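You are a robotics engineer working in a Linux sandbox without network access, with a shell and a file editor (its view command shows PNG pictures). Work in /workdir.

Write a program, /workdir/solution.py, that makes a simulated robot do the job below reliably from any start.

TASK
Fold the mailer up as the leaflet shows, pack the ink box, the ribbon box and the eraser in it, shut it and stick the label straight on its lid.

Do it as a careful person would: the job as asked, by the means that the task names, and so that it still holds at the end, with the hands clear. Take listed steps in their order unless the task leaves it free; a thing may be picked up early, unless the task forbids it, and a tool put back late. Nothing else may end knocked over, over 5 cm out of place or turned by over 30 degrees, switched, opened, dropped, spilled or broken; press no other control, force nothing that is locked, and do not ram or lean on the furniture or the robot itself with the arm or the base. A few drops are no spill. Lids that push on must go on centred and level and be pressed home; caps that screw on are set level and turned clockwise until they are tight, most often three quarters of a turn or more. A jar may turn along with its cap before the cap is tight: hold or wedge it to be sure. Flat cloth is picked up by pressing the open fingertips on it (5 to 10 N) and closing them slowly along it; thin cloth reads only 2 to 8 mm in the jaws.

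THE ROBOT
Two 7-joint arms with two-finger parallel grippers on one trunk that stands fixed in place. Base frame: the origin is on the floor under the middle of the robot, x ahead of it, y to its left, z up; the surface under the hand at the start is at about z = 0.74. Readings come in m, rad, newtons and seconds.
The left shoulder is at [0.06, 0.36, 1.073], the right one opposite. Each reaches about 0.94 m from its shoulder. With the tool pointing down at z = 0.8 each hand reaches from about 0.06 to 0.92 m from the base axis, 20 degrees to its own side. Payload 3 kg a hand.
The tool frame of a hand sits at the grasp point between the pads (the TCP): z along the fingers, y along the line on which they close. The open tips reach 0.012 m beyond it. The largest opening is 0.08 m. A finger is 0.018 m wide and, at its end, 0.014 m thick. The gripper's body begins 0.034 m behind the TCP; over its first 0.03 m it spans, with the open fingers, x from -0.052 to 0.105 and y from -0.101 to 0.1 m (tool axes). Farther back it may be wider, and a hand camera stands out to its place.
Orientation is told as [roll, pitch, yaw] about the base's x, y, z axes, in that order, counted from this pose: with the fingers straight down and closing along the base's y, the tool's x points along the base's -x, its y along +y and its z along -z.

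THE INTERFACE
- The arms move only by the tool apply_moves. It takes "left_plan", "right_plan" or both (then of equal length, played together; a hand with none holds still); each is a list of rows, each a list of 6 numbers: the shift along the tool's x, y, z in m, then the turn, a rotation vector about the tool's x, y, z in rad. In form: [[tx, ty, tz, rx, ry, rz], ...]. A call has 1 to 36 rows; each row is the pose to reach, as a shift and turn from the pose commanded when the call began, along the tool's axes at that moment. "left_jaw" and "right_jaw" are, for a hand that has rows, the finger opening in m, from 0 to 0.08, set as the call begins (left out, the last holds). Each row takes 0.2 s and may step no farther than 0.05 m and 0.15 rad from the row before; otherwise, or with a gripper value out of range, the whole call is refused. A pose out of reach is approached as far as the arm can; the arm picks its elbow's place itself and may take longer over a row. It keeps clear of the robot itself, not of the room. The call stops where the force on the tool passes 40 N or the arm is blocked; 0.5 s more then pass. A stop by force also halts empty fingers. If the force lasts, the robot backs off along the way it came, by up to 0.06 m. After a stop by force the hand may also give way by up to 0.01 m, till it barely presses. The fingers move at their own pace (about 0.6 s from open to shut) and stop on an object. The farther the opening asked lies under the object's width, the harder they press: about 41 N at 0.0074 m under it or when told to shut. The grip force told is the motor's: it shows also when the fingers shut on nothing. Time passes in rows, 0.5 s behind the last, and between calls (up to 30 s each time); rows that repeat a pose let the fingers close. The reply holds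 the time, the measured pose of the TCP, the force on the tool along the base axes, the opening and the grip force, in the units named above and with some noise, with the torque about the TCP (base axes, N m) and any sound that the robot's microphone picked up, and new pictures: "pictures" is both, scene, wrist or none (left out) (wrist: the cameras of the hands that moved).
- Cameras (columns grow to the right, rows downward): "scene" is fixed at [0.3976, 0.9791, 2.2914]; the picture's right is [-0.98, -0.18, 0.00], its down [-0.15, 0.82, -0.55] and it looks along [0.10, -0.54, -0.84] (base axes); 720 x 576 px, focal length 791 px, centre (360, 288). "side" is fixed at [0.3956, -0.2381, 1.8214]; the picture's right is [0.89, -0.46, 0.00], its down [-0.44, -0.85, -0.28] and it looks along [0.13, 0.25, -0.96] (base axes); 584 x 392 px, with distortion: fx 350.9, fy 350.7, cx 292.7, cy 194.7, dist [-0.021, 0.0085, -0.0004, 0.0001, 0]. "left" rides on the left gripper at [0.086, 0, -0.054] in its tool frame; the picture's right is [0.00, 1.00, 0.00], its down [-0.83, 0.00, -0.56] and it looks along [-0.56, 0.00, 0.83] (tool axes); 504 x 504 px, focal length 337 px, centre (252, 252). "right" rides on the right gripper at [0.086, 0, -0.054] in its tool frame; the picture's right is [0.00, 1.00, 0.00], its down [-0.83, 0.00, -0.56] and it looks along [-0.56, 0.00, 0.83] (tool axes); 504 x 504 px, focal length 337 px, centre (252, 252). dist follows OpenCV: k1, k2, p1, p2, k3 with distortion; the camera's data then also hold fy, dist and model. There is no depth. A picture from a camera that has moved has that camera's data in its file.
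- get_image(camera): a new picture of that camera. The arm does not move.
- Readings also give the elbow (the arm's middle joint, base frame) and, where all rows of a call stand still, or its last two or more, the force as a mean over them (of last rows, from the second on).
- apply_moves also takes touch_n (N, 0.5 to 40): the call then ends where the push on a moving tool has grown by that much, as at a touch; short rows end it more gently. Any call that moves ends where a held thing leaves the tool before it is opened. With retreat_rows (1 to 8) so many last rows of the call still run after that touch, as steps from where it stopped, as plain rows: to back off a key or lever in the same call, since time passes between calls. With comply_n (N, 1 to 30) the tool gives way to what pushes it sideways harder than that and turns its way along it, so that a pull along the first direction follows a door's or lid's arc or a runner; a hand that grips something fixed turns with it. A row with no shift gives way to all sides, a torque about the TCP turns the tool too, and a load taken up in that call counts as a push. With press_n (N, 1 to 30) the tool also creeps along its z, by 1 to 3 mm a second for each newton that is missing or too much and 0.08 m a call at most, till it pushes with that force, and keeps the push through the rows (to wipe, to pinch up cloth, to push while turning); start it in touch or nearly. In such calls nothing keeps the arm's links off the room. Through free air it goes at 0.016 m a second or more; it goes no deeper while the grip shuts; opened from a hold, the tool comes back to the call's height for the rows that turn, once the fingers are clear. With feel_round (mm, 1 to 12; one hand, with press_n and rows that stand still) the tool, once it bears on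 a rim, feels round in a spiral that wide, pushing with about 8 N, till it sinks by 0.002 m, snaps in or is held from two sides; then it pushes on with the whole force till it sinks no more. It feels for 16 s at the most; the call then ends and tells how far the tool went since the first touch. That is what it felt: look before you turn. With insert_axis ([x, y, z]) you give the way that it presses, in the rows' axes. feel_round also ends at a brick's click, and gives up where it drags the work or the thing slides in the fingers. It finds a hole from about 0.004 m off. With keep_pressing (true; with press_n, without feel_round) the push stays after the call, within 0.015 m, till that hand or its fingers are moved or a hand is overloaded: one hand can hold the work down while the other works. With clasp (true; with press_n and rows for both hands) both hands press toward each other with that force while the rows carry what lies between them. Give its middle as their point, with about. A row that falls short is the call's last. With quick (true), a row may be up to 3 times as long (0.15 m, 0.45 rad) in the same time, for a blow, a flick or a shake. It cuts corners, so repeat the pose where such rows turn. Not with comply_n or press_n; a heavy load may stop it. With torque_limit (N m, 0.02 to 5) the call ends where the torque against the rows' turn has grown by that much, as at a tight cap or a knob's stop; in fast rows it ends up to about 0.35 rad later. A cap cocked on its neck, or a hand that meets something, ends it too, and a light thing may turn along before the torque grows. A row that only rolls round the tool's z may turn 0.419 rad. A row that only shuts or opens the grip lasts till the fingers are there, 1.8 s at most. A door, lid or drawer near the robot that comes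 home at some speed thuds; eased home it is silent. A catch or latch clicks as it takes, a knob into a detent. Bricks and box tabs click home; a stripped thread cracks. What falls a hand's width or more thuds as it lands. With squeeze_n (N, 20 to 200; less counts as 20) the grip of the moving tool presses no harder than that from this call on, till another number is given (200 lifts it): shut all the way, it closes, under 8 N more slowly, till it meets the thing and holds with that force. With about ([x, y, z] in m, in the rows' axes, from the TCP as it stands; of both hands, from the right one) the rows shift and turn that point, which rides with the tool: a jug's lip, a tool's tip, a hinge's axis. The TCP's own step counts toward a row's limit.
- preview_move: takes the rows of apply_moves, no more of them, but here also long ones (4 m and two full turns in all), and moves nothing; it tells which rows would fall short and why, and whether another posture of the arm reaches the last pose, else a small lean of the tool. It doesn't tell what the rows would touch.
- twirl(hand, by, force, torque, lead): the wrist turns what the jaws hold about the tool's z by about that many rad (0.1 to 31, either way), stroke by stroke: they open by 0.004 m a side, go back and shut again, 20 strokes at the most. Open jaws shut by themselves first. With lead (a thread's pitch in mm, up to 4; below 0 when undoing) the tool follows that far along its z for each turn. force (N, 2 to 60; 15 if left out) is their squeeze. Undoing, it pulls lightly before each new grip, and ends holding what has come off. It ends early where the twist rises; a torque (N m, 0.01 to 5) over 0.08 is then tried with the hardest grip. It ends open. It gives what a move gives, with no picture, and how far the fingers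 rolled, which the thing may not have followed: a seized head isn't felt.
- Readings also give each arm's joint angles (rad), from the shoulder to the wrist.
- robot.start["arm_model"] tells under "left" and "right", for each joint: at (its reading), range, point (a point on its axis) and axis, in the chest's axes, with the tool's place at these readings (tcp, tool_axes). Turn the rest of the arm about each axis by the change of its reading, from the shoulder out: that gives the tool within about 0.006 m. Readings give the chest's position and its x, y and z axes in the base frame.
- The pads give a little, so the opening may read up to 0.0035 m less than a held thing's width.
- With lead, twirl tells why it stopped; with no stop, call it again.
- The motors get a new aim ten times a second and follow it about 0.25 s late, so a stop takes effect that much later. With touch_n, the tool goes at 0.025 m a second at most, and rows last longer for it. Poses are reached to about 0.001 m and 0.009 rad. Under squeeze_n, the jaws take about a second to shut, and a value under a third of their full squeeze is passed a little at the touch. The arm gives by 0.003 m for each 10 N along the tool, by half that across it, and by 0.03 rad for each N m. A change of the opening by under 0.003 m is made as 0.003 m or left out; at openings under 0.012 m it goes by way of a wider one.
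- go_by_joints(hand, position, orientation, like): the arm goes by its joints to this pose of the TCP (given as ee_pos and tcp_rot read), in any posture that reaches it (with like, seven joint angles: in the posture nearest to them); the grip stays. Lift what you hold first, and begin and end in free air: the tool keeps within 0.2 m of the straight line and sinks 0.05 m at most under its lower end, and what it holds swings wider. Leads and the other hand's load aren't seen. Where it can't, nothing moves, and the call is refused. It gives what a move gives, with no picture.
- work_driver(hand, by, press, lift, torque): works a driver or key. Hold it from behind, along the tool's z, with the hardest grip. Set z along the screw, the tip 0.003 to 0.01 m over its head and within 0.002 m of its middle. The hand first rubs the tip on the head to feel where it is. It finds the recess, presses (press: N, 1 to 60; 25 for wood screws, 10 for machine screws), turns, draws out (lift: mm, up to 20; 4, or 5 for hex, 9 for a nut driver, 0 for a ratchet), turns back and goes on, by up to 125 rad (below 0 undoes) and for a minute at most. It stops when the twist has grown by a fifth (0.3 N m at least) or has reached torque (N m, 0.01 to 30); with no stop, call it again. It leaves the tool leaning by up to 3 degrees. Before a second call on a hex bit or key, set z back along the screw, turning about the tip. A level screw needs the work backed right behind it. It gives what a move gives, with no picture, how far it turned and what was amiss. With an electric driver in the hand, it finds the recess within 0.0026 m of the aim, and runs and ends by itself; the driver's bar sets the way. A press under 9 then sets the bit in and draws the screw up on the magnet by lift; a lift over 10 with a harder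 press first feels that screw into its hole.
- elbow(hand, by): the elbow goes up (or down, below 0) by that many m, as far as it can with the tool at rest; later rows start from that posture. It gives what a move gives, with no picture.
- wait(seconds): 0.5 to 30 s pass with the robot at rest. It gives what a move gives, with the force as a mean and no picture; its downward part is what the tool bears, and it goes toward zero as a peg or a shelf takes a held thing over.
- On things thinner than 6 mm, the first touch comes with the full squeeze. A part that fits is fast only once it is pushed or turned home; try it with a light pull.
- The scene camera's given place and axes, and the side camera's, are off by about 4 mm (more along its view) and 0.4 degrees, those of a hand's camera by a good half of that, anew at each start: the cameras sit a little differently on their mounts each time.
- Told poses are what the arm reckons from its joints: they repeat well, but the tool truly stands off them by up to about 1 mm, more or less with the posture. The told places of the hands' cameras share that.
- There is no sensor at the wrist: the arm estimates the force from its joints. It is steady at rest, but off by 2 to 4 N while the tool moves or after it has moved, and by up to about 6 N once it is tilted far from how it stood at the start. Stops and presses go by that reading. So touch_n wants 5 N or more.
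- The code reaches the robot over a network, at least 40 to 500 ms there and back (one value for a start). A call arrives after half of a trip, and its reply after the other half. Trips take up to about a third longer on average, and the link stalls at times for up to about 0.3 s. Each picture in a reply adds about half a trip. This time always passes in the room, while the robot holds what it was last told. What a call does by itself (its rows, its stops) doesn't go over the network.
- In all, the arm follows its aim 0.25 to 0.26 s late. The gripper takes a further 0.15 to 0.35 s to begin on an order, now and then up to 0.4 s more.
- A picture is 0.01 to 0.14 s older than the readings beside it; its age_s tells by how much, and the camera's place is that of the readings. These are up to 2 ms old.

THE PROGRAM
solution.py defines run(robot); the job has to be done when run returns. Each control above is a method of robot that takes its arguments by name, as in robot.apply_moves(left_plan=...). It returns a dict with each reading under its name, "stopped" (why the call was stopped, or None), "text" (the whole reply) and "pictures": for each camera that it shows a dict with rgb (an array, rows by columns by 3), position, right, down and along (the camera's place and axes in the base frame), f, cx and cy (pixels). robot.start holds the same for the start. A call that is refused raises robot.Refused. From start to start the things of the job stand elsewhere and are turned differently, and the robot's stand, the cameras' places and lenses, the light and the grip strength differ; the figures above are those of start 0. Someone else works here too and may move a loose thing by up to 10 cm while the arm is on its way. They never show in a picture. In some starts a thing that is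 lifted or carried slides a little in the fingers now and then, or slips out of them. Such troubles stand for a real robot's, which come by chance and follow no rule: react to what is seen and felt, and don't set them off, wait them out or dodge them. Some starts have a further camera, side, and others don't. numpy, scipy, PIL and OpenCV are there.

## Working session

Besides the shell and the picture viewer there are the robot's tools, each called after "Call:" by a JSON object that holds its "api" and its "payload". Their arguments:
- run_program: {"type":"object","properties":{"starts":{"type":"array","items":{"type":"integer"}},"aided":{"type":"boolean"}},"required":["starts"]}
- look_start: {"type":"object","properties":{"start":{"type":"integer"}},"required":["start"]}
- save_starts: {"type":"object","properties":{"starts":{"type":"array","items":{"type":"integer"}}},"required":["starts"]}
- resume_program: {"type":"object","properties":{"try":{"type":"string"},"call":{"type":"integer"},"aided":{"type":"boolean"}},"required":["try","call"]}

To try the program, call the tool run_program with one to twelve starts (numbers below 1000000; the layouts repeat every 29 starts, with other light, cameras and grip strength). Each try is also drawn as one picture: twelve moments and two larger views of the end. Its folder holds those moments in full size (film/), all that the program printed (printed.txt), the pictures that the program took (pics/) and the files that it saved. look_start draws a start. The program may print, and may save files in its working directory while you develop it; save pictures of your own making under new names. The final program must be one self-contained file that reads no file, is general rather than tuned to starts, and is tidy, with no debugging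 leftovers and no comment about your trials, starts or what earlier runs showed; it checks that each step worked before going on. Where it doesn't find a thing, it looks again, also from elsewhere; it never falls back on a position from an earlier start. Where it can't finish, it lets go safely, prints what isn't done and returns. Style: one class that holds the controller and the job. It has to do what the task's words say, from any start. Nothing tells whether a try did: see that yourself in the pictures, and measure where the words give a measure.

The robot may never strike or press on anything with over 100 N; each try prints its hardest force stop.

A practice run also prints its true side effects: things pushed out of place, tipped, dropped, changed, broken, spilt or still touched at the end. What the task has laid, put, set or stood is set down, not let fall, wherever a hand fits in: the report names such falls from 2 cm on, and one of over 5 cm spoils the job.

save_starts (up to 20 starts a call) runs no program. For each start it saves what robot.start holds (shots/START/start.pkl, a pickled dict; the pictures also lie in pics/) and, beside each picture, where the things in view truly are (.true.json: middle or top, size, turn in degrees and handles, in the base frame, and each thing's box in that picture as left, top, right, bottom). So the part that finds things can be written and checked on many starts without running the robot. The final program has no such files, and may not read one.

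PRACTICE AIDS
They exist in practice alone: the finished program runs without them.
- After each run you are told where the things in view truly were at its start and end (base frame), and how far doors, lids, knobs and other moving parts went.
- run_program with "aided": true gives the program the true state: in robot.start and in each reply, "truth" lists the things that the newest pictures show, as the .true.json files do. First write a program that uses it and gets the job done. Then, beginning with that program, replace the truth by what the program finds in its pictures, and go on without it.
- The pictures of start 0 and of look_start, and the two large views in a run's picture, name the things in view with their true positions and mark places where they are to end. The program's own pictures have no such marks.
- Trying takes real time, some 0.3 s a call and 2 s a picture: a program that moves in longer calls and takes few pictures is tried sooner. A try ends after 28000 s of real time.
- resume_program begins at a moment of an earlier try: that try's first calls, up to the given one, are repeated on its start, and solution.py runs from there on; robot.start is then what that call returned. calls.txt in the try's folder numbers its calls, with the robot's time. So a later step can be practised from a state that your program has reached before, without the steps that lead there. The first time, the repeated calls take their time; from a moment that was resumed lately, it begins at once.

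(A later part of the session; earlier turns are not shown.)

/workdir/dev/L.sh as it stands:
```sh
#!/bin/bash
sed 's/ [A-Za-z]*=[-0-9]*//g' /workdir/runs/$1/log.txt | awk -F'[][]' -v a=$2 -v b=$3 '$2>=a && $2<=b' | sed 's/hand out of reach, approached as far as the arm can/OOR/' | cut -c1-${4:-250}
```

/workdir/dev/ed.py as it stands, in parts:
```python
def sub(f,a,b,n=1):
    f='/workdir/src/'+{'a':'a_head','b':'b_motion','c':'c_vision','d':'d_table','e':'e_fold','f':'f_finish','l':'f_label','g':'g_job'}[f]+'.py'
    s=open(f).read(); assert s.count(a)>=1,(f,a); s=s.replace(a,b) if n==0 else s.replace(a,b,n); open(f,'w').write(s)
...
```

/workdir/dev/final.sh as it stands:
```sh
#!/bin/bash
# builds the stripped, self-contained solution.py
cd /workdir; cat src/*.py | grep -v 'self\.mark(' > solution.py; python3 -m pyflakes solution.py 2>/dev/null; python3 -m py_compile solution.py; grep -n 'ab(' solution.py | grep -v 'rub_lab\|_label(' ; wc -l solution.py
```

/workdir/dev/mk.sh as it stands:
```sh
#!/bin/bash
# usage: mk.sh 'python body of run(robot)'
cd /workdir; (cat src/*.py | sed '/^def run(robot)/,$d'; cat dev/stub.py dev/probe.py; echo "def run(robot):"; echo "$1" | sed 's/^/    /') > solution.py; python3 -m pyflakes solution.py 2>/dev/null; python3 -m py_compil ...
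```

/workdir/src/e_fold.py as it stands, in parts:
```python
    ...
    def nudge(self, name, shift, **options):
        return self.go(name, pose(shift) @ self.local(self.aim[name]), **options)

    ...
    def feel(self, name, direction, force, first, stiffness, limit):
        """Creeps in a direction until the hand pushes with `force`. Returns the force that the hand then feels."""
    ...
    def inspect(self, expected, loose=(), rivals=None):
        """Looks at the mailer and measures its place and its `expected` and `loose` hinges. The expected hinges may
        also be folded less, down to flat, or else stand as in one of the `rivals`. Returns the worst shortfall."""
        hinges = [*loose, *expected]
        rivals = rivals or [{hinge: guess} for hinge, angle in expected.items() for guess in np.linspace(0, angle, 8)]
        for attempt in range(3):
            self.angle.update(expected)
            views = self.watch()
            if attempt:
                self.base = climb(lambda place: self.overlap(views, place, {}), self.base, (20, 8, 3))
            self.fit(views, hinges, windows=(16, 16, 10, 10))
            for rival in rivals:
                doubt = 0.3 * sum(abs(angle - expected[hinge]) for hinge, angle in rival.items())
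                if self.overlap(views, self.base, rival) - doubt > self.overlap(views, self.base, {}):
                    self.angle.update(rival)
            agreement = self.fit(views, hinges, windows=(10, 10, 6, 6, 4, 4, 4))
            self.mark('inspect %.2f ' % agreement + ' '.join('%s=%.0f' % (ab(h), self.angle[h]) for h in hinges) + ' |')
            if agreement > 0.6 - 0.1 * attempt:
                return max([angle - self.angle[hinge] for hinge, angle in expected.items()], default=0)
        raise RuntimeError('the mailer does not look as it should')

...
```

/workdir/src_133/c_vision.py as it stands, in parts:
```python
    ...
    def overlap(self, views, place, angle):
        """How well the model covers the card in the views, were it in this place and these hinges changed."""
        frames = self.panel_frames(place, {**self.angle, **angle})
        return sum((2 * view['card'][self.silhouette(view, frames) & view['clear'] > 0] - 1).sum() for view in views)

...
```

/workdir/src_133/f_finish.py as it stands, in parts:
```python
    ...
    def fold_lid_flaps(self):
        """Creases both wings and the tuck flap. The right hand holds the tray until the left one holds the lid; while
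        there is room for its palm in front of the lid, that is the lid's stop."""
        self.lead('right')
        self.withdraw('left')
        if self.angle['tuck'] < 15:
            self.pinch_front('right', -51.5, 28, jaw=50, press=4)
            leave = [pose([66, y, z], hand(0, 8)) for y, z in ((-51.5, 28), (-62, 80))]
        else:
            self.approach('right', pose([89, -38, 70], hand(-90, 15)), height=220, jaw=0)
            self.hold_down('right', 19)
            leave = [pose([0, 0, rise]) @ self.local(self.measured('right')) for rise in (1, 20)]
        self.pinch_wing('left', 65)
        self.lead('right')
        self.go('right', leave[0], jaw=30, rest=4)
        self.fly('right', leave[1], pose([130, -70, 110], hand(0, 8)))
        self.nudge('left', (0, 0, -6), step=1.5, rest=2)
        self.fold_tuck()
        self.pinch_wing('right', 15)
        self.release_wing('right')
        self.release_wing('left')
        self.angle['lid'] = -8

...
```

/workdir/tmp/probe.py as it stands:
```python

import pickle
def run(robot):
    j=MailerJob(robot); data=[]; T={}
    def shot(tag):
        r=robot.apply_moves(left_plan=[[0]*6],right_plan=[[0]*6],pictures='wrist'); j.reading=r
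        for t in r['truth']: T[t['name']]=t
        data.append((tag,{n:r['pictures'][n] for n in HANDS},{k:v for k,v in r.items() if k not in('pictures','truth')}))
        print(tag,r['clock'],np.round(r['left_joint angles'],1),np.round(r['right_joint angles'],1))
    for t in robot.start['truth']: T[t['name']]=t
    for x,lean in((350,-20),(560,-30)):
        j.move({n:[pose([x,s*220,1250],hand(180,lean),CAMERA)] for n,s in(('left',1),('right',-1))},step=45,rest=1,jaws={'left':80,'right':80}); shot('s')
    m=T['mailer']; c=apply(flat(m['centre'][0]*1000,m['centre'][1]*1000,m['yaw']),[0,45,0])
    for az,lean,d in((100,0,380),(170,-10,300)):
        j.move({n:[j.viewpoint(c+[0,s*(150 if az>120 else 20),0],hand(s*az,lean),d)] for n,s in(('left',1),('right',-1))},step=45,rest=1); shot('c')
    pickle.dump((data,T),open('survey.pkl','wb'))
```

```bash
cd /workdir; cat > /tmp/e.py <<'E'
from ed import *
sub('e',"""        hinges = [*loose, *expected]
""","""        hinges, earlier = [*loose, *expected], {hinge: self.angle[hinge] for hinge in loose}
""")
sub('e',"""                if self.overlap(views, self.base, rival) - doubt > self.overlap(views, self.base, {}):
                    self.angle.update(rival)
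""","""                for state in (rival, {**earlier, **rival}):
                    if self.overlap(views, self.base, state) - doubt > self.overlap(views, self.base, {}):
                        self.angle.update(state)
""")
sub('f',"""        self.nudge('left', (0, 0, -6), step=1.5, rest=2)
""","""        self.feel('left', (0, 0, -1), 14, first=5, stiffness=3, limit=14)
""")
E
cd dev; PYTHONPATH=. python3 /tmp/e.py; cd ..; sed -n '/def overlap/,/def fit/p' src/c_vision.py; grep -n "fold_lid_flaps" runs/133_start321/log.txt | sed 's/M([^)]*).*//' | cut -c1-150 | head -20; grep -n "" runs/133_start321/marks.txt | cut -c1-110 | sed -n 18,40p; dev/mk.sh 'dev(robot,[lambda j: print(j.inspect({"back":60},["front","lid","tuck"]), {k:round(v) for k,v in j.angle.items() if v})],resume=("133_start293",119))'
```

```text
    def overlap(self, views, place, angle):
        """How well the model covers the card in the views, were it in this place and these hinges changed."""
        frames = self.panel_frames(place, {**self.angle, **angle})
        return sum((2 * view['card'][self.silhouette(view, frames) & view['clear'] > 0] - 1).sum() for view in views)

    def find_item(self, views, item):
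        """The item's frame, from the outline of its colour in the view that shows it best, or None."""
        length, width, height = ITEMS[item]
        block = corners((-length / 2, length / 2), (-width / 2, width / 2), (0, height))
        directions = np.array([cos(np.arange(0, 360, 10)), sin(np.arange(0, 360, 10))])
        best, found = 0.45, None
        for view in views:
            warm, pink = np.moveaxis(view['tint'], 2, 0)
            colour = {'ink box': warm < -0.07, 'ribbon box': (warm > 0.15) & (pink < -0.12),
                      'eraser': (warm > 0.03) & (pink > 0.09)}[item]
            colour = cv2.morphologyEx((colour & (view['light'] > 30)) * view['clear'], cv2.MORPH_OPEN,
                                      np.ones((3, 3), np.uint8))
            pale = (view['light'] > 1.45 * view['level']) & (view['card'] < 0.5)
            mask = cv2.morphologyEx((colour | pale) & view['clear'], cv2.MORPH_OPEN, np.ones((3, 3), np.uint8))
            count, labels = cv2.connectedComponents(cv2.morphologyEx(mask, cv2.MORPH_CLOSE, np.ones((5, 5), np.uint8)))
            votes = np.bincount(labels[colour > 0], minlength=count)[1:]
            for label in [1 + index for index in np.argsort(-votes)[:3] if votes[index] > 80]:
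                pixels = np.argwhere(labels == label)[:, ::-1]
                centre = self.ground(view, pixels.mean(0), height)
                if not 100 < centre[0] < 1000 or abs(centre[1]) > 700:
                    continue
                reach = pixels @ directions
                trusted = self.sample(view['clear'], (pixels[reach.argmax(0)] + 3 * directions.T)[None])[0]

                def errors(guess):
                    shown = self.project(view, apply(flat(*guess[:3]), block))
                    return np.r_[((shown @ directions).max(0) - reach.max(0) + guess[3]) * (0.05 + trusted), guess[3]]

                fits = [least_squares(errors, [*centre[:2], yaw, 0], loss='soft_l1') for yaw in (0, 60, 120)]
                place = flat(*min(fits, key=lambda result: result.cost).x[:3])
                model, seen = np.zeros_like(mask), np.zeros_like(mask)
                self.paint(model, self.project(view, apply(place, block)))
                self.paint(seen, pixels)
                score = (model & seen).sum() / (model | seen).sum() * trusted.mean()
                if score > best:
                    best, found = score, place
        return found

    def ground(self, view, pixel, height):
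        """Where the pixel's ray meets the level `height` above the table."""
        camera = self.camera(view)
        ray = camera[:3, :3] @ [*(pixel + PIXEL - (view['cx'], view['cy'])), view['f']]
        return camera[:3, 3] + ray * (TABLE + height - camera[2, 3]) / ray[2]

435:[434] 1076s fold_lid_flaps.pinch_front R(65.9,-52.2,65.9) F(-0,1,-0) o49.6 q0.1,-0.1,0.4 
436:[435] 1079s fold_lid_flaps.pinch_front R(65.7,-51.7,27.4) F(-1,1,-0) o49.6 q0.1,-0.1,0.3 
437:[436] 1081s fold_lid_flaps.pinch_front R(65.0,-51.9,28.1) F(-2,0,-1) o2.6 q0.2,0.0,0.1 
438:[437] 1083s fold_lid_flaps.pinch_front R(65.1,-51.7,28.1) F(-2,-2,8) o2.6 q0.2,0.0,0.1 
442:[441] 1092s fold_lid_flaps.pinch_wing L(-109.4,151.6,102.8) F(-1,2,-1) o44.2 q-0.2,1.0,1.4 
443:[442] 1094s fold_lid_flaps.pinch_wing L(-109.9,90.0,102.8) F(-1,2,-1) o43.8 q-0.2,1.0,1.3 
444:[443] 1097s fold_lid_flaps.pinch_wing L(-88.1,51.7,103.3) F(-3,1,-1) o43.8 q-0.1,1.5,1.1 
445:[444] 1099s fold_lid_flaps.pinch_wing L(-69.3,50.7,104.8) F(-3,-0,-0) o44.2 q-0.1,1.1,1.2 
446:[445] 1100s fold_lid_flaps.pinch_wing L(-70.7,42.2,110.5) F(-2,2,-2) o26.6 q-0.1,1.3,1.1 
447:[446] 1102s fold_lid_flaps.pinch_wing L(-63.5,41.4,118.3) F(-3,1,-2) o26.6 q-0.1,1.5,1.0 
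448:[447] 1104s fold_lid_flaps.pinch_wing L(-62.9,51.4,118.3) F(-3,1,-2) o5.8 q-0.1,1.5,1.0 
449:[448] 1106s attempt.fold_lid_flaps R(65.4,-51.2,27.8) F(-2,1,-2) o29.8 q0.2,0.0,0.1 
451:[450] 1110s fold_lid_flaps.nudge L(-62.6,51.6,115.1) F(-1,1,6) o5.8 q-0.1,1.5,1.0 
452:[451] 1114s fold_lid_flaps.fold_tuck R(4.5,101.1,196.4) F(2,3,-0) o39.7 q0.3,-0.1,0.9 
453:[452] 1119s fold_lid_flaps.fold_tuck R(3.7,45.7,162.3) F(-2,-0,5) o39.7 q0.3,-0.1,0.8 
454:[453] 1122s fold_lid_flaps.fold_tuck R(4.1,41.0,150.0) F(-1,2,8) o39.7 q0.3,-0.1,0.7 
455:[454] 1124s fold_lid_flaps.fold_tuck R(5.3,34.8,222.6) F(-1,-1,-2) o39.7 q0.3,-0.1,0.9 
458:[457] 1131s fold_lid_flaps.pinch_wing R(110.1,102.8,102.6) F(-2,0,-0) o43.8 q-0.0,1.2,1.2 
459:[458] 1132s fold_lid_flaps.pinch_wing R(109.9,90.3,102.6) F(-3,3,-2) o43.8 q-0.0,1.3,1.2 
460:[459] 1136s fold_lid_flaps.pinch_wing R(90.3,53.0,102.7) F(2,5,-3) o43.2 q0.1,1.8,0.9 
18:[355] 897s click  M(0,2,1 y-0 t0) front=90 Lbe=90 Lfe=90 Li=96 Lo=90 Lr=84 Rfe=89 Ri=91 Ro=90 Rr=88 | heard
19:[368] 924s inspect 0.90 lid=-28 tuck=-2 Lo=91 Lr=88 Li=92 |  M(1,-1,1 y-0 t0) Lbe=89 Lo=90 Lr=89 lid=-28 Rb
20:[368] 924s ok  M(1,-1,1 y-0 t0) Lbe=89 Lo=90 Lr=89 lid=-28 Rbe=89 Ro=90 Rr=88 tuck=-1
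21:[386] 965s ink box at [-44.   5.] 92  M(-1,1,1 y-0 t0) back=89 front=90 Li=90 Lr=89 lid=-28 Ri=91 Rr=88 tuc
22:[404] 1004s ribbon box at [42.  3.] 93  M(-1,1,1 y-0 t0) back=89 front=90 Li=90 Lr=89 lid=-28 Ri=91 Rr=88 t
23:[424] 1055s eraser at [6. 5.] -89  M(1,-0,1 y0 t0) back=89 front=90 Li=90 Lr=89 lid=-28 Ri=91 Rr=88 tuck=-1
24:[429] 1066s inspect 0.91 lid=-28 tuck=-1 |  M(1,-1,1 y0 t0) Lbe=89 Lr=89 lid=-28 Rbe=89 Ri=91 Ro=90 Rr=88 t
25:[472] 1163s inspect 0.87 lid=-1 Lw=97 Rw=92 tuck=53 |  M(1,-2,1 y-0 t0) Lo=90 Lr=88 Lw=104 lid=-3 Rbe=89 Ri
26:[516] 1272s inspect 0.91 lid=-3 Lw=90 Rw=95 tuck=58 |  M(1,-2,1 y-0 t0) Lbe=89 Lr=88 Lw=104 lid=-4 Rbe=89 R
27:[516] 1272s ok  M(1,-2,1 y-0 t0) Lbe=89 Lr=88 Lw=104 lid=-4 Rbe=89 Ri=90 Ro=90 Rr=90 Rw=94 tuck=58
28:[532] 1311s tuck [139584, 118701, 110524, 105972, 106797, 99312, 107830, 103778, 114317]  M(-0,-1,1 y-0 t0)
29:[544] 1339s inspect 0.95 lid=82 |  M(0,-1,1 y-0 t0) Lbe=89 Li=92 Lo=90 Lr=88 Lw=103 Rbe=89 Ri=90 Ro=90 Rr=8
30:[544] 1339s ok  M(0,-1,1 y-0 t0) Lbe=89 Li=92 Lo=90 Lr=88 Lw=103 Rbe=89 Ri=90 Ro=90 Rr=89 Rw=94
31:[544] 1339s work()  M(0,-1,1 y-0 t0) Lbe=89 Li=92 Lo=90 Lr=88 Lw=103 Rbe=89 Ri=90 Ro=90 Rr=89 Rw=94
```

Call:
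{"api": "resume_program", "payload": {"try": "133_start293", "call": 119, "aided": true}}

```text
start 293: the program ran to its end; ended at 240 s after 3 calls; force stops 0; side effects: none; picture: runs/141_start293/film.png
truly, at the start (base frame, m): mailer middle [0.555, 0.04, 0.741], turned -76.0 degrees; ink box middle [0.466, 0.297, 0.749], turned -122.0 degrees; mailer inside top [0.558, 0.041, 0.743], turned -76.0 degrees; ribbon box middle [0.593, 0.362, 0.748], turned 146.0 degrees; eraser middle [0.466, -0.362, 0.748], turned -115.0 degrees; label middle [0.744, -0.151, 0.799], turned -110.0 degrees; mailer left inner wall middle [0.511, 0.219, 0.741], turned to -0.0 degrees (shut 90.0, open 0.0); mailer left wall top middle [0.518, 0.189, 0.741], turned to -0.0 degrees (shut 90.0, open 0.0); mailer left outer wall middle [0.526, 0.158, 0.741], turned to -0.0 degrees (shut 90.0, open 0.0); mailer left back ear middle [0.604, 0.168, 0.741], turned to 0.0 degrees (shut 90.0, open 0.0); mailer left front ear middle [0.452, 0.13, 0.741], turned to -0.0 degrees (shut 90.0, open 0.0); mailer left lid wing middle [0.685, 0.177, 0.741], turned to 0.0 degrees (shut 90.0, open 0.0); mailer back wall middle [0.632, 0.059, 0.741], turned to -0.0 degrees (shut 90.0, open 0.0); mailer right inner wall middle [0.598, -0.14, 0.741], turned to -0.0 degrees (shut 90.0, open 0.0); label feeder middle [0.779, -0.164, 0.775], turned -110.0 degrees; mailer front wall middle [0.477, 0.021, 0.741], turned to 0.0 degrees (shut 90.0, open 0.0)
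truly, at the end (base frame, m): mailer middle [0.538, 0.143, 0.741], turned -90.0 degrees; ink box middle [0.456, 0.48, 0.749], turned -122.0 degrees; mailer inside top [0.542, 0.144, 0.743], turned -90.0 degrees; ribbon box middle [0.658, 0.432, 0.748], turned 146.0 degrees; eraser middle [0.466, -0.362, 0.748], turned -115.0 degrees; label middle [0.744, -0.151, 0.799], turned -110.0 degrees; mailer left front ear middle [0.474, 0.256, 0.766], turned to 0.0 degrees (shut 90.0, open 0.0); mailer right front ear middle [0.476, 0.031, 0.766], turned to 0.3 degrees (shut 90.0, open 0.0); mailer left wall top middle [0.537, 0.297, 0.742], turned to 0.0 degrees (shut 90.0, open 0.0); mailer right wall top middle [0.538, -0.01, 0.742], turned to 0.0 degrees (shut 90.0, open 0.0); mailer left outer wall middle [0.537, 0.266, 0.742], turned to 0.3 degrees (shut 90.0, open 0.0); mailer left back ear middle [0.616, 0.256, 0.742], turned to 0.2 degrees (shut 90.0, open 0.0); mailer right outer wall middle [0.538, 0.021, 0.742], turned to 0.1 degrees (shut 90.0, open 0.0); mailer right back ear middle [0.617, 0.032, 0.742], turned to 0.0 degrees (shut 90.0, open 0.0); mailer left inner wall middle [0.537, 0.328, 0.742], turned to -0.0 degrees (shut 90.0, open 0.0); mailer right inner wall middle [0.539, -0.041, 0.742], turned to -0.0 degrees (shut 90.0, open 0.0)
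truly, parts that move: mailer left inner wall turns from 90 (shut) to 0 (open) degrees: -0 at the start, -0 to -0 on the way, -0 at the end; mailer left wall top turns from 90 (shut) to 0 (open) degrees: -0 at the start, -0 to -0 on the way, 0 at the end; mailer left outer wall turns from 90 (shut) to 0 (open) degrees: -0 at the start, -0 to 0.3 on the way, 0.3 at the end; mailer left back ear turns from 90 (shut) to 0 (open) degrees: 0 at the start, 0 to 0.2 on the way, 0.2 at the end; mailer left front ear turns from 90 (shut) to 0 (open) degrees: -0 at the start, -0 to -0 on the way, 0 at the end; mailer left lid wing turns from 90 (shut) to 0 (open) degrees: 0 at the start, 0 to 0 on the way, 0 at the end; mailer back wall turns from 90 (shut) to 0 (open) degrees: -0 at the start, -0 to -0 on the way, -0 at the end; mailer right inner wall turns from 90 (shut) to 0 (open) degrees: -0 at the start, -0 to -0 on the way, -0 at the end
60.41439669531997 {'front': 66, 'back': 0, 'lid': 1, 'tuck': -1}
```

```bash
cd /workdir; dev/mk.sh 'dev(robot,ALL[5:],resume=("133_start321",429))'
```

```text
(no output)
```

Call:
{"api": "resume_program", "payload": {"try": "133_start321", "call": 429, "aided": true}}

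```text
start 321: the program ran to its end; ended at 1400 s after 145 calls; force stops 0; side effects: none; picture: runs/142_start321/film.png
truly, at the start (base frame, m): mailer middle [0.476, 0.051, 0.741], turned 28.0 degrees; ink box middle [0.423, 0.411, 0.749], turned -11.0 degrees; mailer inside top [0.474, 0.054, 0.743], turned 28.0 degrees; ribbon box middle [0.545, 0.335, 0.748], turned 27.0 degrees; eraser middle [0.308, -0.22, 0.748], turned -180.0 degrees; label middle [0.375, -0.295, 0.799], turned -88.0 degrees; label feeder middle [0.413, -0.294, 0.775], turned -88.0 degrees; mailer right lid wing middle [0.491, 0.239, 0.741], turned to 0.0 degrees (shut 90.0, open 0.0); mailer front wall middle [0.514, -0.019, 0.741], turned to 0.0 degrees (shut 90.0, open 0.0); mailer left front ear middle [0.414, -0.072, 0.741], turned to -0.0 degrees (shut 90.0, open 0.0); mailer tuck flap middle [0.365, 0.256, 0.741], turned to -0.0 degrees (shut 90.0, open 0.0); mailer right back ear middle [0.537, 0.173, 0.741], turned to 0.0 degrees (shut 90.0, open 0.0); mailer lid middle [0.4, 0.19, 0.741], turned to -0.0 degrees (shut 90.0, open 0.0); mailer right front ear middle [0.612, 0.035, 0.741], turned to -0.0 degrees (shut 90.0, open 0.0); mailer left outer wall middle [0.368, -0.007, 0.741], turned to -0.0 degrees (shut 90.0, open 0.0); mailer back wall middle [0.438, 0.121, 0.741], turned to -0.0 degrees (shut 90.0, open 0.0)
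truly, at the end (base frame, m): mailer middle [0.392, 0.103, 0.741], turned -86.0 degrees; ink box middle [0.395, 0.145, 0.752], turned 4.0 degrees; mailer inside top [0.396, 0.103, 0.743], turned -86.0 degrees; ribbon box middle [0.4, 0.059, 0.751], turned 6.0 degrees; eraser middle [0.398, 0.097, 0.751], turned 6.0 degrees; label middle [0.393, 0.084, 0.798], turned -86.0 degrees; mailer lid middle [0.393, 0.103, 0.796], turned to 91.5 degrees (shut 90.0, open 0.0); mailer right wall top middle [0.399, 0.013, 0.799], turned to 87.1 degrees (shut 90.0, open 0.0); mailer right lid wing middle [0.4, 0.022, 0.775], turned to 91.7 degrees (shut 90.0, open 0.0); mailer left wall top middle [0.385, 0.193, 0.799], turned to 88.0 degrees (shut 90.0, open 0.0); mailer back wall middle [0.443, 0.107, 0.77], turned to 91.2 degrees (shut 90.0, open 0.0); mailer front wall middle [0.341, 0.099, 0.77], turned to 89.3 degrees (shut 90.0, open 0.0); mailer tuck flap middle [0.344, 0.099, 0.769], turned to 88.0 degrees (shut 90.0, open 0.0); mailer right inner wall middle [0.399, 0.017, 0.771], turned to 92.2 degrees (shut 90.0, open 0.0); mailer right outer wall middle [0.4, 0.01, 0.77], turned to 89.5 degrees (shut 90.0, open 0.0); mailer right front ear middle [0.37, 0.011, 0.769], turned to 89.4 degrees (shut 90.0, open 0.0)
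truly, parts that move: mailer right lid wing turns from 90 (shut) to 0 (open) degrees: 0 at the start, -0.1 to 172 on the way, 91.7 at the end; mailer front wall turns from 90 (shut) to 0 (open) degrees: 0 at the start, 0 to 151.1 on the way, 89.3 at the end; mailer left front ear turns from 90 (shut) to 0 (open) degrees: -0 at the start, -35 to 146.5 on the way, 89.4 at the end; mailer tuck flap turns from 90 (shut) to 0 (open) degrees: -0 at the start, -2.4 to 113.3 on the way, 88 at the end; mailer right back ear turns from 90 (shut) to 0 (open) degrees: 0 at the start, 0 to 146.5 on the way, 89.4 at the end; mailer lid turns from 90 (shut) to 0 (open) degrees: -0 at the start, -57.8 to 91.5 on the way, 91.5 at the end; mailer right front ear turns from 90 (shut) to 0 (open) degrees: -0 at the start, -35 to 146.7 on the way, 89.4 at the end; mailer left outer wall turns from 90 (shut) to 0 (open) degrees: -0 at the start, -0 to 90.5 on the way, 89.5 at the end
```

```bash
cd /workdir; dev/L.sh 142_start321 445 480 210 | sed 's/ [A-Z][a-z]*=[0-9-]*//g' | cut -c1-150; cut -c1-120 runs/142_start321/marks.txt
```

```text
[445] 1100s fold_lid_flaps.pinch_wing L(-70.7,42.0,110.4) F(-1,1,-2) o26.6 q-0.1,1.3,1.1 M(0,-1,3 y0 t2)
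[446] 1102s fold_lid_flaps.pinch_wing L(-62.8,40.9,118.7) F(-3,1,-1) o26.2 q-0.1,1.5,1.0 M(1,-0,4 y0 t2)
[447] 1104s fold_lid_flaps.pinch_wing L(-62.4,50.5,118.4) F(-3,0,-1) o5.1 q-0.1,1.5,1.0 M(1,-0,2 y0 t1)
[448] 1106s attempt.fold_lid_flaps R(66.1,-52.1,27.9) F(-1,1,-1) o29.8 q0.2,0.0,0.1 M(3,3,2 y2 t1)
[449] 1108s fly.glide R(130.0,-70.5,109.9) F(-0,-0,-1) o29.8 q0.4,0.3,0.3 M(4,3,2 y2 t1)
[450] 1110s feel.nudge L(-62.1,51.2,116.6) F(-1,-1,9) o4.8 q-0.1,1.5,1.0 M(4,3,2 y2 t0)
[451] 1112s feel.nudge L(-62.1,51.5,116.5) F(-1,-0,15) o4.8 q-0.1,1.5,1.1 M(4,3,2 y2 t0)
[452] 1116s fold_lid_flaps.fold_tuck R(5.9,100.6,196.1) F(-1,-0,-2) o39.7 q0.3,-0.1,0.9 M(4,3,2 y2 t0)
[453] 1121s fold_lid_flaps.fold_tuck R(6.1,47.1,161.4) F(2,3,2) o39.4 q0.3,-0.1,0.8 M(3,3,3 y2 t2)
[454] 1124s fold_lid_flaps.fold_tuck R(5.3,40.4,148.2) F(-1,2,4) o39.7 q0.3,-0.1,0.7 M(3,3,3 y2 t1)
[455] 1126s fold_lid_flaps.fold_tuck R(5.4,33.6,223.2) F(-1,0,-2) o39.7 q0.3,-0.1,0.9 M(3,3,2 y2 t0)
[456] 1129s travel.glide R(219.2,79.5,229.1) F(-0,1,-1) o43.8 q-0.1,0.8,0.7 M(3,3,2 y2 t0)
[457] 1130s travel.straighten R(218.6,79.0,230.2) F(-1,0,-2) o43.8 q-0.4,0.8,0.7 M(3,3,1 y2 t0)
[458] 1132s travel.glide R(200.1,79.7,229.7) F(-2,2,-1) o43.8 q-0.4,0.8,0.6 M(3,3,2 y2 t0)
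[459] 1135s fold_lid_flaps.pinch_wing R(109.6,101.1,102.4) F(-3,2,-2) o43.8 q-0.4,1.4,1.3 M(3,3,2 y2 t0)
[460] 1136s fold_lid_flaps.pinch_wing R(109.8,89.5,103.2) F(-2,4,-3) o43.5 q-0.4,1.4,1.3 M(3,3,2 y2 t0)
[461] 1139s fold_lid_flaps.pinch_wing R(88.0,51.5,102.7) F(-1,2,-2) o43.8 q-0.3,1.9,1.0 M(2,2,2 y1 t0)
[462] 1141s fold_lid_flaps.pinch_wing R(69.2,50.9,105.1) F(0,2,-3) o43.8 q-0.3,1.4,1.2 M(3,2,2 y2 t0)
[463] 1143s fold_lid_flaps.pinch_wing R(70.2,42.4,110.8) F(-2,3,-3) o26.2 q-0.3,1.7,1.1 M(2,1,2 y1 t0)
[464] 1144s fold_lid_flaps.pinch_wing R(62.8,41.0,118.7) F(-1,3,-4) o26.2 q-0.3,1.9,0.9 M(2,-0,2 y0 t0)
[465] 1146s fold_lid_flaps.pinch_wing R(61.7,51.4,119.7) F(-3,2,-1) o5.8 q-0.3,1.9,0.9 M(2,1,1 y1 t0)
[466] 1148s release_wing.nudge R(61.9,51.2,121.7) F(-2,1,-3) o29.8 q-0.3,1.9,0.9 M(3,2,2 y2 t0)
[467] 1151s fold_lid_flaps.release_wing R(153.7,50.9,190.7) F(-3,2,-0) o29.4 q-0.4,1.6,0.9 M(3,3,1 y2 t0)
[468] 1153s release_wing.nudge L(-62.4,50.2,115.1) F(-3,1,-2) o29.8 q-0.1,1.5,1.0 M(3,3,1 y2 t0)
[469] 1156s fold_lid_flaps.release_wing L(-154.7,50.3,190.1) F(-2,-1,0) o29.8 q-0.2,1.2,1.2 M(3,3,1 y2 t0)
[470] 1159s travel.glide R(144.6,40.8,247.1) F(-1,-0,-1) o79.7 q-0.1,0.0,0.9 M(3,3,1 y2 t0)
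[471] 1162s travel.glide L(-144.8,39.5,246.6) F(-2,-0,0) o80.0 q0.3,0.2,0.9 M(3,3,1 y2 t0)
[472] 1163s watch.look L(-144.8,39.5,246.4) F(-2,-0,0) o80.0 q0.3,0.2,0.9 R(144.4,40.9,247.1) F(0,1,-2) o79.7 q-0.1,0.0,0.9 M(3,3,1 y2 t0)
[473] 1166s travel.glide R(131.0,-8.1,219.5) F(-1,2,-0) o55.7 q-0.3,1.2,0.5 M(1,-1,1 y-0 t0)
[474] 1169s travel.glide R(92.7,-4.0,65.1) F(-1,1,-2) o55.7 q-0.3,1.8,0.6 M(1,-1,1 y-0 t0)
[475] 1172s feel.nudge R(92.7,-3.8,60.9) F(-1,-1,12) o55.7 q-0.3,1.8,0.6 M(1,-1,1 y-0 t0)
[476] 1174s feel.nudge R(93.2,-3.6,60.1) F(-1,-0,17) o55.7 q-0.3,1.8,0.6 M(1,-1,1 y-0 t0)
[477] 1175s hold_down.nudge R(93.0,-3.6,59.9) F(-1,-0,18) o55.7 q-0.3,1.8,0.6 M(1,-1,1 y-0 t0)
[478] 1177s travel.glide L(-183.7,54.5,219.9) F(-1,1,0) o70.1 q0.2,0.2,1.2 M(1,-1,1 y-0 t0)
[479] 1180s travel.glide L(0.6,41.9,216.8) F(-2,2,1) o70.1 q0.4,0.4,1.2 M(1,-1,1 y-0 t0)
[480] 1184s attempt.shut L(-0.3,-47.3,120.3) F(-1,3,1) o70.1 q0.5,0.5,0.7 M(0,-1,1 y-0 t0)
[472] 1163s inspect 0.93 lid=-8 Lw=100 Rw=89 tuck=55 |  M(1,-1,1 y-0 t0) Lbe=89 Lr=88 Lw=104 lid=-10 Rbe=89 Ri=92 Ro=90 
[472] 1163s ok  M(1,-1,1 y-0 t0) Lbe=89 Lr=88 Lw=104 lid=-10 Rbe=89 Ri=92 Ro=90 Rr=88 Rw=92 tuck=56
[488] 1202s tuck [142499, 122223, 114554, 110310, 110699, 103258, 111640, 107782, 118364]  M(0,-2,1 y-0 t0) front=90 Lw=
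[500] 1229s inspect 0.91 lid=84 |  M(0,-1,1 y-1 t0) Lbe=89 Li=91 Lo=90 Lr=88 Lw=103 Rbe=89 Ri=92 Ro=90 Rr=87 Rw=92
[500] 1229s ok  M(0,-1,1 y-1 t0) Lbe=89 Li=91 Lo=90 Lr=88 Lw=103 Rbe=89 Ri=92 Ro=90 Rr=87 Rw=92
[500] 1229s shut_lid()  M(0,-1,1 y-1 t0) Lbe=89 Li=91 Lo=90 Lr=88 Lw=103 Rbe=89 Ri=92 Ro=90 Rr=87 Rw=92
[505] 1240s label contrast 1.12  M(0,-1,1 y-1 t0) LAB(5,-5,0 y2 t0) Lbe=89 Lo=90 Lr=88 Rbe=89 Rfe=89 Ri=92 Ro=90 Rr=87 R
[513] 1250s grip 0 0 4  M(0,-1,1 y-1 t0) LAB(0,-0,0 y0 t0) Lbe=89 Li=91 Lo=90 Lr=88 Rbe=89 Ri=92 Ro=90 Rr=87 Rw=92
[518] 1266s pinched  M(0,-1,1 y-1 t0) LAB(0,-7,23 y0 t61) front=89 Lr=88 Rbe=89 Rfe=89 Ri=92 Ro=90 Rr=87 Rw=92 tuck=88
[520] 1272s peeled  M(0,-1,1 y-1 t0) LAB(397,-50,171 y-3 t65) Lbe=89 Lo=90 Lr=88 Rbe=89 Rfe=89 Ri=92 Ro=90 Rr=87 Rw=92
[526] 1288s label contrast 0.80  M(0,-1,1 y-1 t0) LAB(20,7,130 y0 t54) back=91 front=89 Lr=88 lid=92 Rfe=89 Ri=92 Ro=90 
[526] 1288s held [ -1.3 -29.3] 0.0  M(0,-1,1 y-1 t0) LAB(20,7,130 y0 t54) back=91 front=89 Lr=88 lid=92 Rfe=89 Ri=92 Ro=
[526] 1288s ok  M(0,-1,1 y-1 t0) LAB(20,7,130 y0 t54) back=91 front=89 Lr=88 lid=92 Rfe=89 Ri=92 Ro=90 Rr=87 Rw=92 tuck=
[529] 1298s laid  M(0,-1,1 y-1 t0) LAB(20,4,70 y-1 t1) back=91 front=89 lid=92 Rbe=89 Rfe=89 Ri=92 Ro=90 Rr=87 Rw=92 tuc
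[534] 1311s released  M(0,0,1 y-1 t0) LAB(19,-0,59 y-1 t2) back=91 front=89 lid=92 Rbe=89 Rfe=89 Ri=92 Ro=90 Rr=87 Rw=92
[567] 1388s inspect 0.95 lid=84 |  M(1,-0,1 y-1 t0) LAB(20,-1,58 y-1 t3) Lbe=89 Li=91 Lo=90 Lr=88 Lw=103 Rbe=89 Ri=92 Ro
[573] 1400s label contrast 1.74  M(1,-0,1 y-1 t0) LAB(20,-1,58 y-1 t3) back=91 front=89 Lr=88 lid=92 Rfe=89 Ri=92 Ro=90 
[573] 1400s label at [19.4 -0.9] -0.4  M(1,-0,1 y-1 t0) LAB(20,-1,58 y-1 t3) back=91 front=89 Lr=88 lid=92 Rfe=89 Ri=92 
[573] 1400s ok  M(1,-0,1 y-1 t0) LAB(20,-1,58 y-1 t3) back=91 front=89 Lr=88 lid=92 Rfe=89 Ri=92 Ro=90 Rr=87 Rw=92 tuck=
[573] 1400s stick_label()  M(1,-0,1 y-1 t0) LAB(20,-1,58 y-1 t3) back=91 front=89 Lr=88 lid=92 Rfe=89 Ri=92 Ro=90 Rr=87 
```

```bash
cd /workdir; dev/final.sh; awk 'length>120' solution.py; cp solution.py dev/final_142.py; dev/mk.sh 'dev(robot,["work()"])'
```

```text
1764 solution.py
```

Call:
{"api": "run_program", "payload": {"starts": [322,341,323,350,353,346,345,343,320,325,333,342], "aided": true}}

```text
start 322: the program ran to its end; ended at 1211 s after 596 calls; force stops 0; side effects: none; picture: runs/143_start322/film.png
truly, at the start (base frame, m): mailer middle [0.555, 0.04, 0.741], turned -76.0 degrees; ink box middle [0.466, 0.297, 0.749], turned -122.0 degrees; mailer inside top [0.558, 0.041, 0.743], turned -76.0 degrees; ribbon box middle [0.593, 0.362, 0.748], turned 146.0 degrees; eraser middle [0.466, -0.362, 0.748], turned -115.0 degrees; label middle [0.744, -0.151, 0.799], turned -110.0 degrees; mailer right front ear middle [0.505, -0.088, 0.741], turned to -0.0 degrees (shut 90.0, open 0.0); mailer left inner wall middle [0.511, 0.219, 0.741], turned to -0.0 degrees (shut 90.0, open 0.0); mailer right inner wall middle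 [0.598, -0.14, 0.741], turned to -0.0 degrees (shut 90.0, open 0.0); mailer left wall top middle [0.518, 0.189, 0.741], turned to -0.0 degrees (shut 90.0, open 0.0); mailer right wall top middle [0.591, -0.11, 0.741], turned to -0.0 degrees (shut 90.0, open 0.0); mailer right outer wall middle [0.584, -0.079, 0.741], turned to -0.0 degrees (shut 90.0, open 0.0); mailer left outer wall middle [0.526, 0.158, 0.741], turned to -0.0 degrees (shut 90.0, open 0.0); mailer left front ear middle [0.452, 0.13, 0.741], turned to -0.0 degrees (shut 90.0, open 0.0); mailer left back ear middle [0.604, 0.168, 0.741], turned to 0.0 degrees (shut 90.0, open 0.0); mailer front wall middle [0.477, 0.021, 0.741], turned to 0.0 degrees (shut 90.0, open 0.0)
truly, at the end (base frame, m): mailer middle [0.549, 0.173, 0.741], turned -86.0 degrees; ink box middle [0.551, 0.213, 0.752], turned -176.0 degrees; mailer inside top [0.553, 0.173, 0.743], turned -86.0 degrees; ribbon box middle [0.553, 0.129, 0.751], turned -177.0 degrees; eraser middle [0.554, 0.169, 0.751], turned -176.0 degrees; label middle [0.552, 0.154, 0.798], turned -86.0 degrees; mailer left wall top middle [0.543, 0.263, 0.799], turned to 87.7 degrees (shut 90.0, open 0.0); mailer left outer wall middle [0.543, 0.266, 0.77], turned to 89.5 degrees (shut 90.0, open 0.0); mailer left front ear middle [0.514, 0.261, 0.769], turned to 89.4 degrees (shut 90.0, open 0.0); mailer left inner wall middle [0.543, 0.259, 0.771], turned to 91.6 degrees (shut 90.0, open 0.0); mailer left back ear middle [0.571, 0.265, 0.768], turned to 89.4 degrees (shut 90.0, open 0.0); mailer left lid wing middle [0.545, 0.25, 0.776], turned to 103.2 degrees (shut 90.0, open 0.0)
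truly, parts that move: mailer right front ear turns from 90 (shut) to 0 (open) degrees: -0 at the start, -39.2 to 145.6 on the way, 89.4 at the end; mailer left inner wall turns from 90 (shut) to 0 (open) degrees: -0 at the start, -0 to 154.6 on the way, 91.6 at the end; mailer right inner wall turns from 90 (shut) to 0 (open) degrees: -0 at the start, -0.1 to 154.5 on the way, 92.5 at the end; mailer left wall top turns from 90 (shut) to 0 (open) degrees: -0 at the start, -1.6 to 89.7 on the way, 87.7 at the end; mailer right wall top turns from 90 (shut) to 0 (open) degrees: -0 at the start, -1.4 to 89.5 on the way, 86.7 at the end; mailer right outer wall turns from 90 (shut) to 0 (open) degrees: -0 at the start, -0 to 90.5 on the way, 89.5 at the end; mailer left outer wall turns from 90 (shut) to 0 (open) degrees: -0 at the start, -0 to 90.5 on the way, 89.5 at the end; mailer left front ear turns from 90 (shut) to 0 (open) degrees: -0 at the start, -39.2 to 148.7 on the way, 89.4 at the end
trouble: the eraser has slipped out
trouble: the eraser has slipped out
done

start 341: the program ran to its end; ended at 1314 s after 577 calls; force stops 0; side effects: none; picture: runs/143_start341/film.png
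truly, at the start (base frame, m): mailer middle [0.475, -0.057, 0.741], turned -82.0 degrees; ink box middle [0.33, 0.28, 0.749], turned 89.0 degrees; mailer inside top [0.479, -0.056, 0.743], turned -82.0 degrees; ribbon box middle [0.523, 0.218, 0.748], turned -14.0 degrees; eraser middle [0.287, -0.267, 0.748], turned -151.0 degrees; label middle [0.377, -0.411, 0.799], turned -88.0 degrees; mailer left lid wing middle [0.619, 0.066, 0.741], turned to 0.0 degrees (shut 90.0, open 0.0); mailer left back ear middle [0.538, 0.065, 0.741], turned to 0.0 degrees (shut 90.0, open 0.0); mailer left wall top middle [0.455, 0.095, 0.741], turned to -0.0 degrees (shut 90.0, open 0.0); mailer left inner wall middle [0.45, 0.126, 0.741], turned to -0.0 degrees (shut 90.0, open 0.0); mailer left outer wall middle [0.459, 0.064, 0.741], turned to -0.0 degrees (shut 90.0, open 0.0); mailer lid middle [0.632, -0.036, 0.741], turned to -0.0 degrees (shut 90.0, open 0.0); mailer back wall middle [0.555, -0.046, 0.741], turned to -0.0 degrees (shut 90.0, open 0.0); mailer tuck flap middle [0.706, -0.025, 0.741], turned to -0.0 degrees (shut 90.0, open 0.0); label feeder middle [0.415, -0.41, 0.775], turned -88.0 degrees; mailer left front ear middle [0.382, 0.044, 0.741], turned to -0.0 degrees (shut 90.0, open 0.0)
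truly, at the end (base frame, m): mailer middle [0.45, 0.041, 0.741], turned -86.0 degrees; ink box middle [0.452, 0.083, 0.752], turned -174.0 degrees; mailer inside top [0.454, 0.041, 0.743], turned -86.0 degrees; ribbon box middle [0.456, -0.002, 0.751], turned 4.0 degrees; eraser middle [0.458, 0.037, 0.751], turned -175.0 degrees; label middle [0.449, 0.021, 0.798], turned -85.0 degrees; label feeder middle [0.414, -0.41, 0.775], turned -88.0 degrees; mailer left wall top middle [0.443, 0.131, 0.799], turned to 88.6 degrees (shut 90.0, open 0.0); mailer left outer wall middle [0.443, 0.134, 0.77], turned to 89.5 degrees (shut 90.0, open 0.0); mailer left back ear middle [0.472, 0.133, 0.768], turned to 89.4 degrees (shut 90.0, open 0.0); mailer left inner wall middle [0.443, 0.127, 0.771], turned to 90.7 degrees (shut 90.0, open 0.0); mailer left lid wing middle [0.445, 0.118, 0.776], turned to 103.2 degrees (shut 90.0, open 0.0); mailer left front ear middle [0.414, 0.129, 0.769], turned to 89.4 degrees (shut 90.0, open 0.0); mailer right wall top middle [0.456, -0.049, 0.799], turned to 87.3 degrees (shut 90.0, open 0.0); mailer right outer wall middle [0.456, -0.053, 0.77], turned to 89.5 degrees (shut 90.0, open 0.0); mailer right front ear middle [0.427, -0.051, 0.769], turned to 89.4 degrees (shut 90.0, open 0.0)
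truly, parts that move: mailer left lid wing turns from 90 (shut) to 0 (open) degrees: 0 at the start, 0 to 172 on the way, 103.2 at the end; mailer left back ear turns from 90 (shut) to 0 (open) degrees: 0 at the start, 0 to 147 on the way, 89.4 at the end; mailer left wall top turns from 90 (shut) to 0 (open) degrees: -0 at the start, -1.7 to 91.8 on the way, 88.6 at the end; mailer left inner wall turns from 90 (shut) to 0 (open) degrees: -0 at the start, -0 to 154.5 on the way, 90.7 at the end; mailer left outer wall turns from 90 (shut) to 0 (open) degrees: -0 at the start, -0 to 90.5 on the way, 89.5 at the end; mailer lid turns from 90 (shut) to 0 (open) degrees: -0 at the start, -58.1 to 91.5 on the way, 91.5 at the end; mailer back wall turns from 90 (shut) to 0 (open) degrees: -0 at the start, -0 to 91.2 on the way, 91.2 at the end; mailer tuck flap turns from 90 (shut) to 0 (open) degrees: -0 at the start, -2.5 to 113.2 on the way, 88 at the end
done

start 323: the program ran to its end; ended at 1470 s after 693 calls; force stops 0; side effects: none; picture: runs/143_start323/film.png
truly, at the start (base frame, m): mailer middle [0.413, -0.049, 0.741], turned 19.0 degrees; ink box middle [0.361, 0.313, 0.749], turned -81.0 degrees; mailer inside top [0.412, -0.045, 0.743], turned 19.0 degrees; ribbon box middle [0.539, 0.192, 0.748], turned 159.0 degrees; eraser middle [0.341, -0.247, 0.748], turned -28.0 degrees; label middle [0.38, -0.369, 0.799], turned -82.0 degrees; label feeder middle [0.417, -0.364, 0.775], turned -82.0 degrees; mailer right lid wing middle [0.458, 0.135, 0.741], turned to 0.0 degrees (shut 90.0, open 0.0); mailer right back ear middle [0.494, 0.062, 0.741], turned to 0.0 degrees (shut 90.0, open 0.0); mailer right inner wall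 middle [0.588, 0.012, 0.741], turned to -0.0 degrees (shut 90.0, open 0.0); mailer right wall top middle [0.559, 0.002, 0.741], turned to -0.0 degrees (shut 90.0, open 0.0); mailer front wall middle [0.44, -0.124, 0.741], turned to 0.0 degrees (shut 90.0, open 0.0); mailer right front ear middle [0.545, -0.086, 0.741], turned to -0.0 degrees (shut 90.0, open 0.0); mailer right outer wall middle [0.529, -0.009, 0.741], turned to -0.0 degrees (shut 90.0, open 0.0); leaflet middle [0.835, -0.095, 0.873], turned -70.0 degrees; mailer tuck flap middle [0.337, 0.171, 0.741], turned to -0.0 degrees (shut 90.0, open 0.0)
truly, at the end (base frame, m): mailer middle [0.414, 0.036, 0.741], turned -86.0 degrees; ink box middle [0.413, 0.08, 0.752], turned 5.0 degrees; mailer inside top [0.418, 0.036, 0.743], turned -86.0 degrees; ribbon box middle [0.417, -0.006, 0.751], turned -177.0 degrees; eraser middle [0.421, 0.033, 0.751], turned 5.0 degrees; label middle [0.414, 0.015, 0.798], turned -85.0 degrees; label feeder middle [0.417, -0.364, 0.775], turned -82.0 degrees; mailer left wall top middle [0.407, 0.126, 0.799], turned to 87.8 degrees (shut 90.0, open 0.0); mailer left back ear middle [0.436, 0.128, 0.768], turned to 89.4 degrees (shut 90.0, open 0.0); mailer left outer wall middle [0.407, 0.129, 0.77], turned to 89.5 degrees (shut 90.0, open 0.0); mailer left inner wall middle [0.407, 0.122, 0.771], turned to 91.4 degrees (shut 90.0, open 0.0); mailer left lid wing middle [0.409, 0.113, 0.776], turned to 103.2 degrees (shut 90.0, open 0.0); mailer right wall top middle [0.421, -0.054, 0.799], turned to 88.1 degrees (shut 90.0, open 0.0); mailer left front ear middle [0.378, 0.123, 0.769], turned to 89.4 degrees (shut 90.0, open 0.0); mailer right outer wall middle [0.421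, -0.057, 0.77], turned to 89.5 degrees (shut 90.0, open 0.0); mailer right back ear middle [0.45, -0.052, 0.768], turned to 89.4 degrees (shut 90.0, open 0.0)
truly, parts that move: mailer right lid wing turns from 90 (shut) to 0 (open) degrees: 0 at the start, -1 to 172 on the way, 90.1 at the end; mailer right back ear turns from 90 (shut) to 0 (open) degrees: 0 at the start, 0 to 144.5 on the way, 89.4 at the end; mailer right inner wall turns from 90 (shut) to 0 (open) degrees: -0 at the start, -0 to 154.6 on the way, 91.2 at the end; mailer right wall top turns from 90 (shut) to 0 (open) degrees: -0 at the start, -1.5 to 90.7 on the way, 88.1 at the end; mailer front wall turns from 90 (shut) to 0 (open) degrees: 0 at the start, 0 to 150.5 on the way, 89.3 at the end; mailer right front ear turns from 90 (shut) to 0 (open) degrees: -0 at the start, -32.5 to 146.5 on the way, 89.4 at the end; mailer right outer wall turns from 90 (shut) to 0 (open) degrees: -0 at the start, -0.6 to 90.9 on the way, 89.5 at the end; mailer tuck flap turns from 90 (shut) to 0 (open) degrees: -0 at the start, -2.2 to 112.7 on the way, 88 at the end
done

start 350: the program ran to its end; ended at 1427 s after 598 calls; force stops 1, the hardest at 40 N; side effects: none; picture: runs/143_start350/film.png
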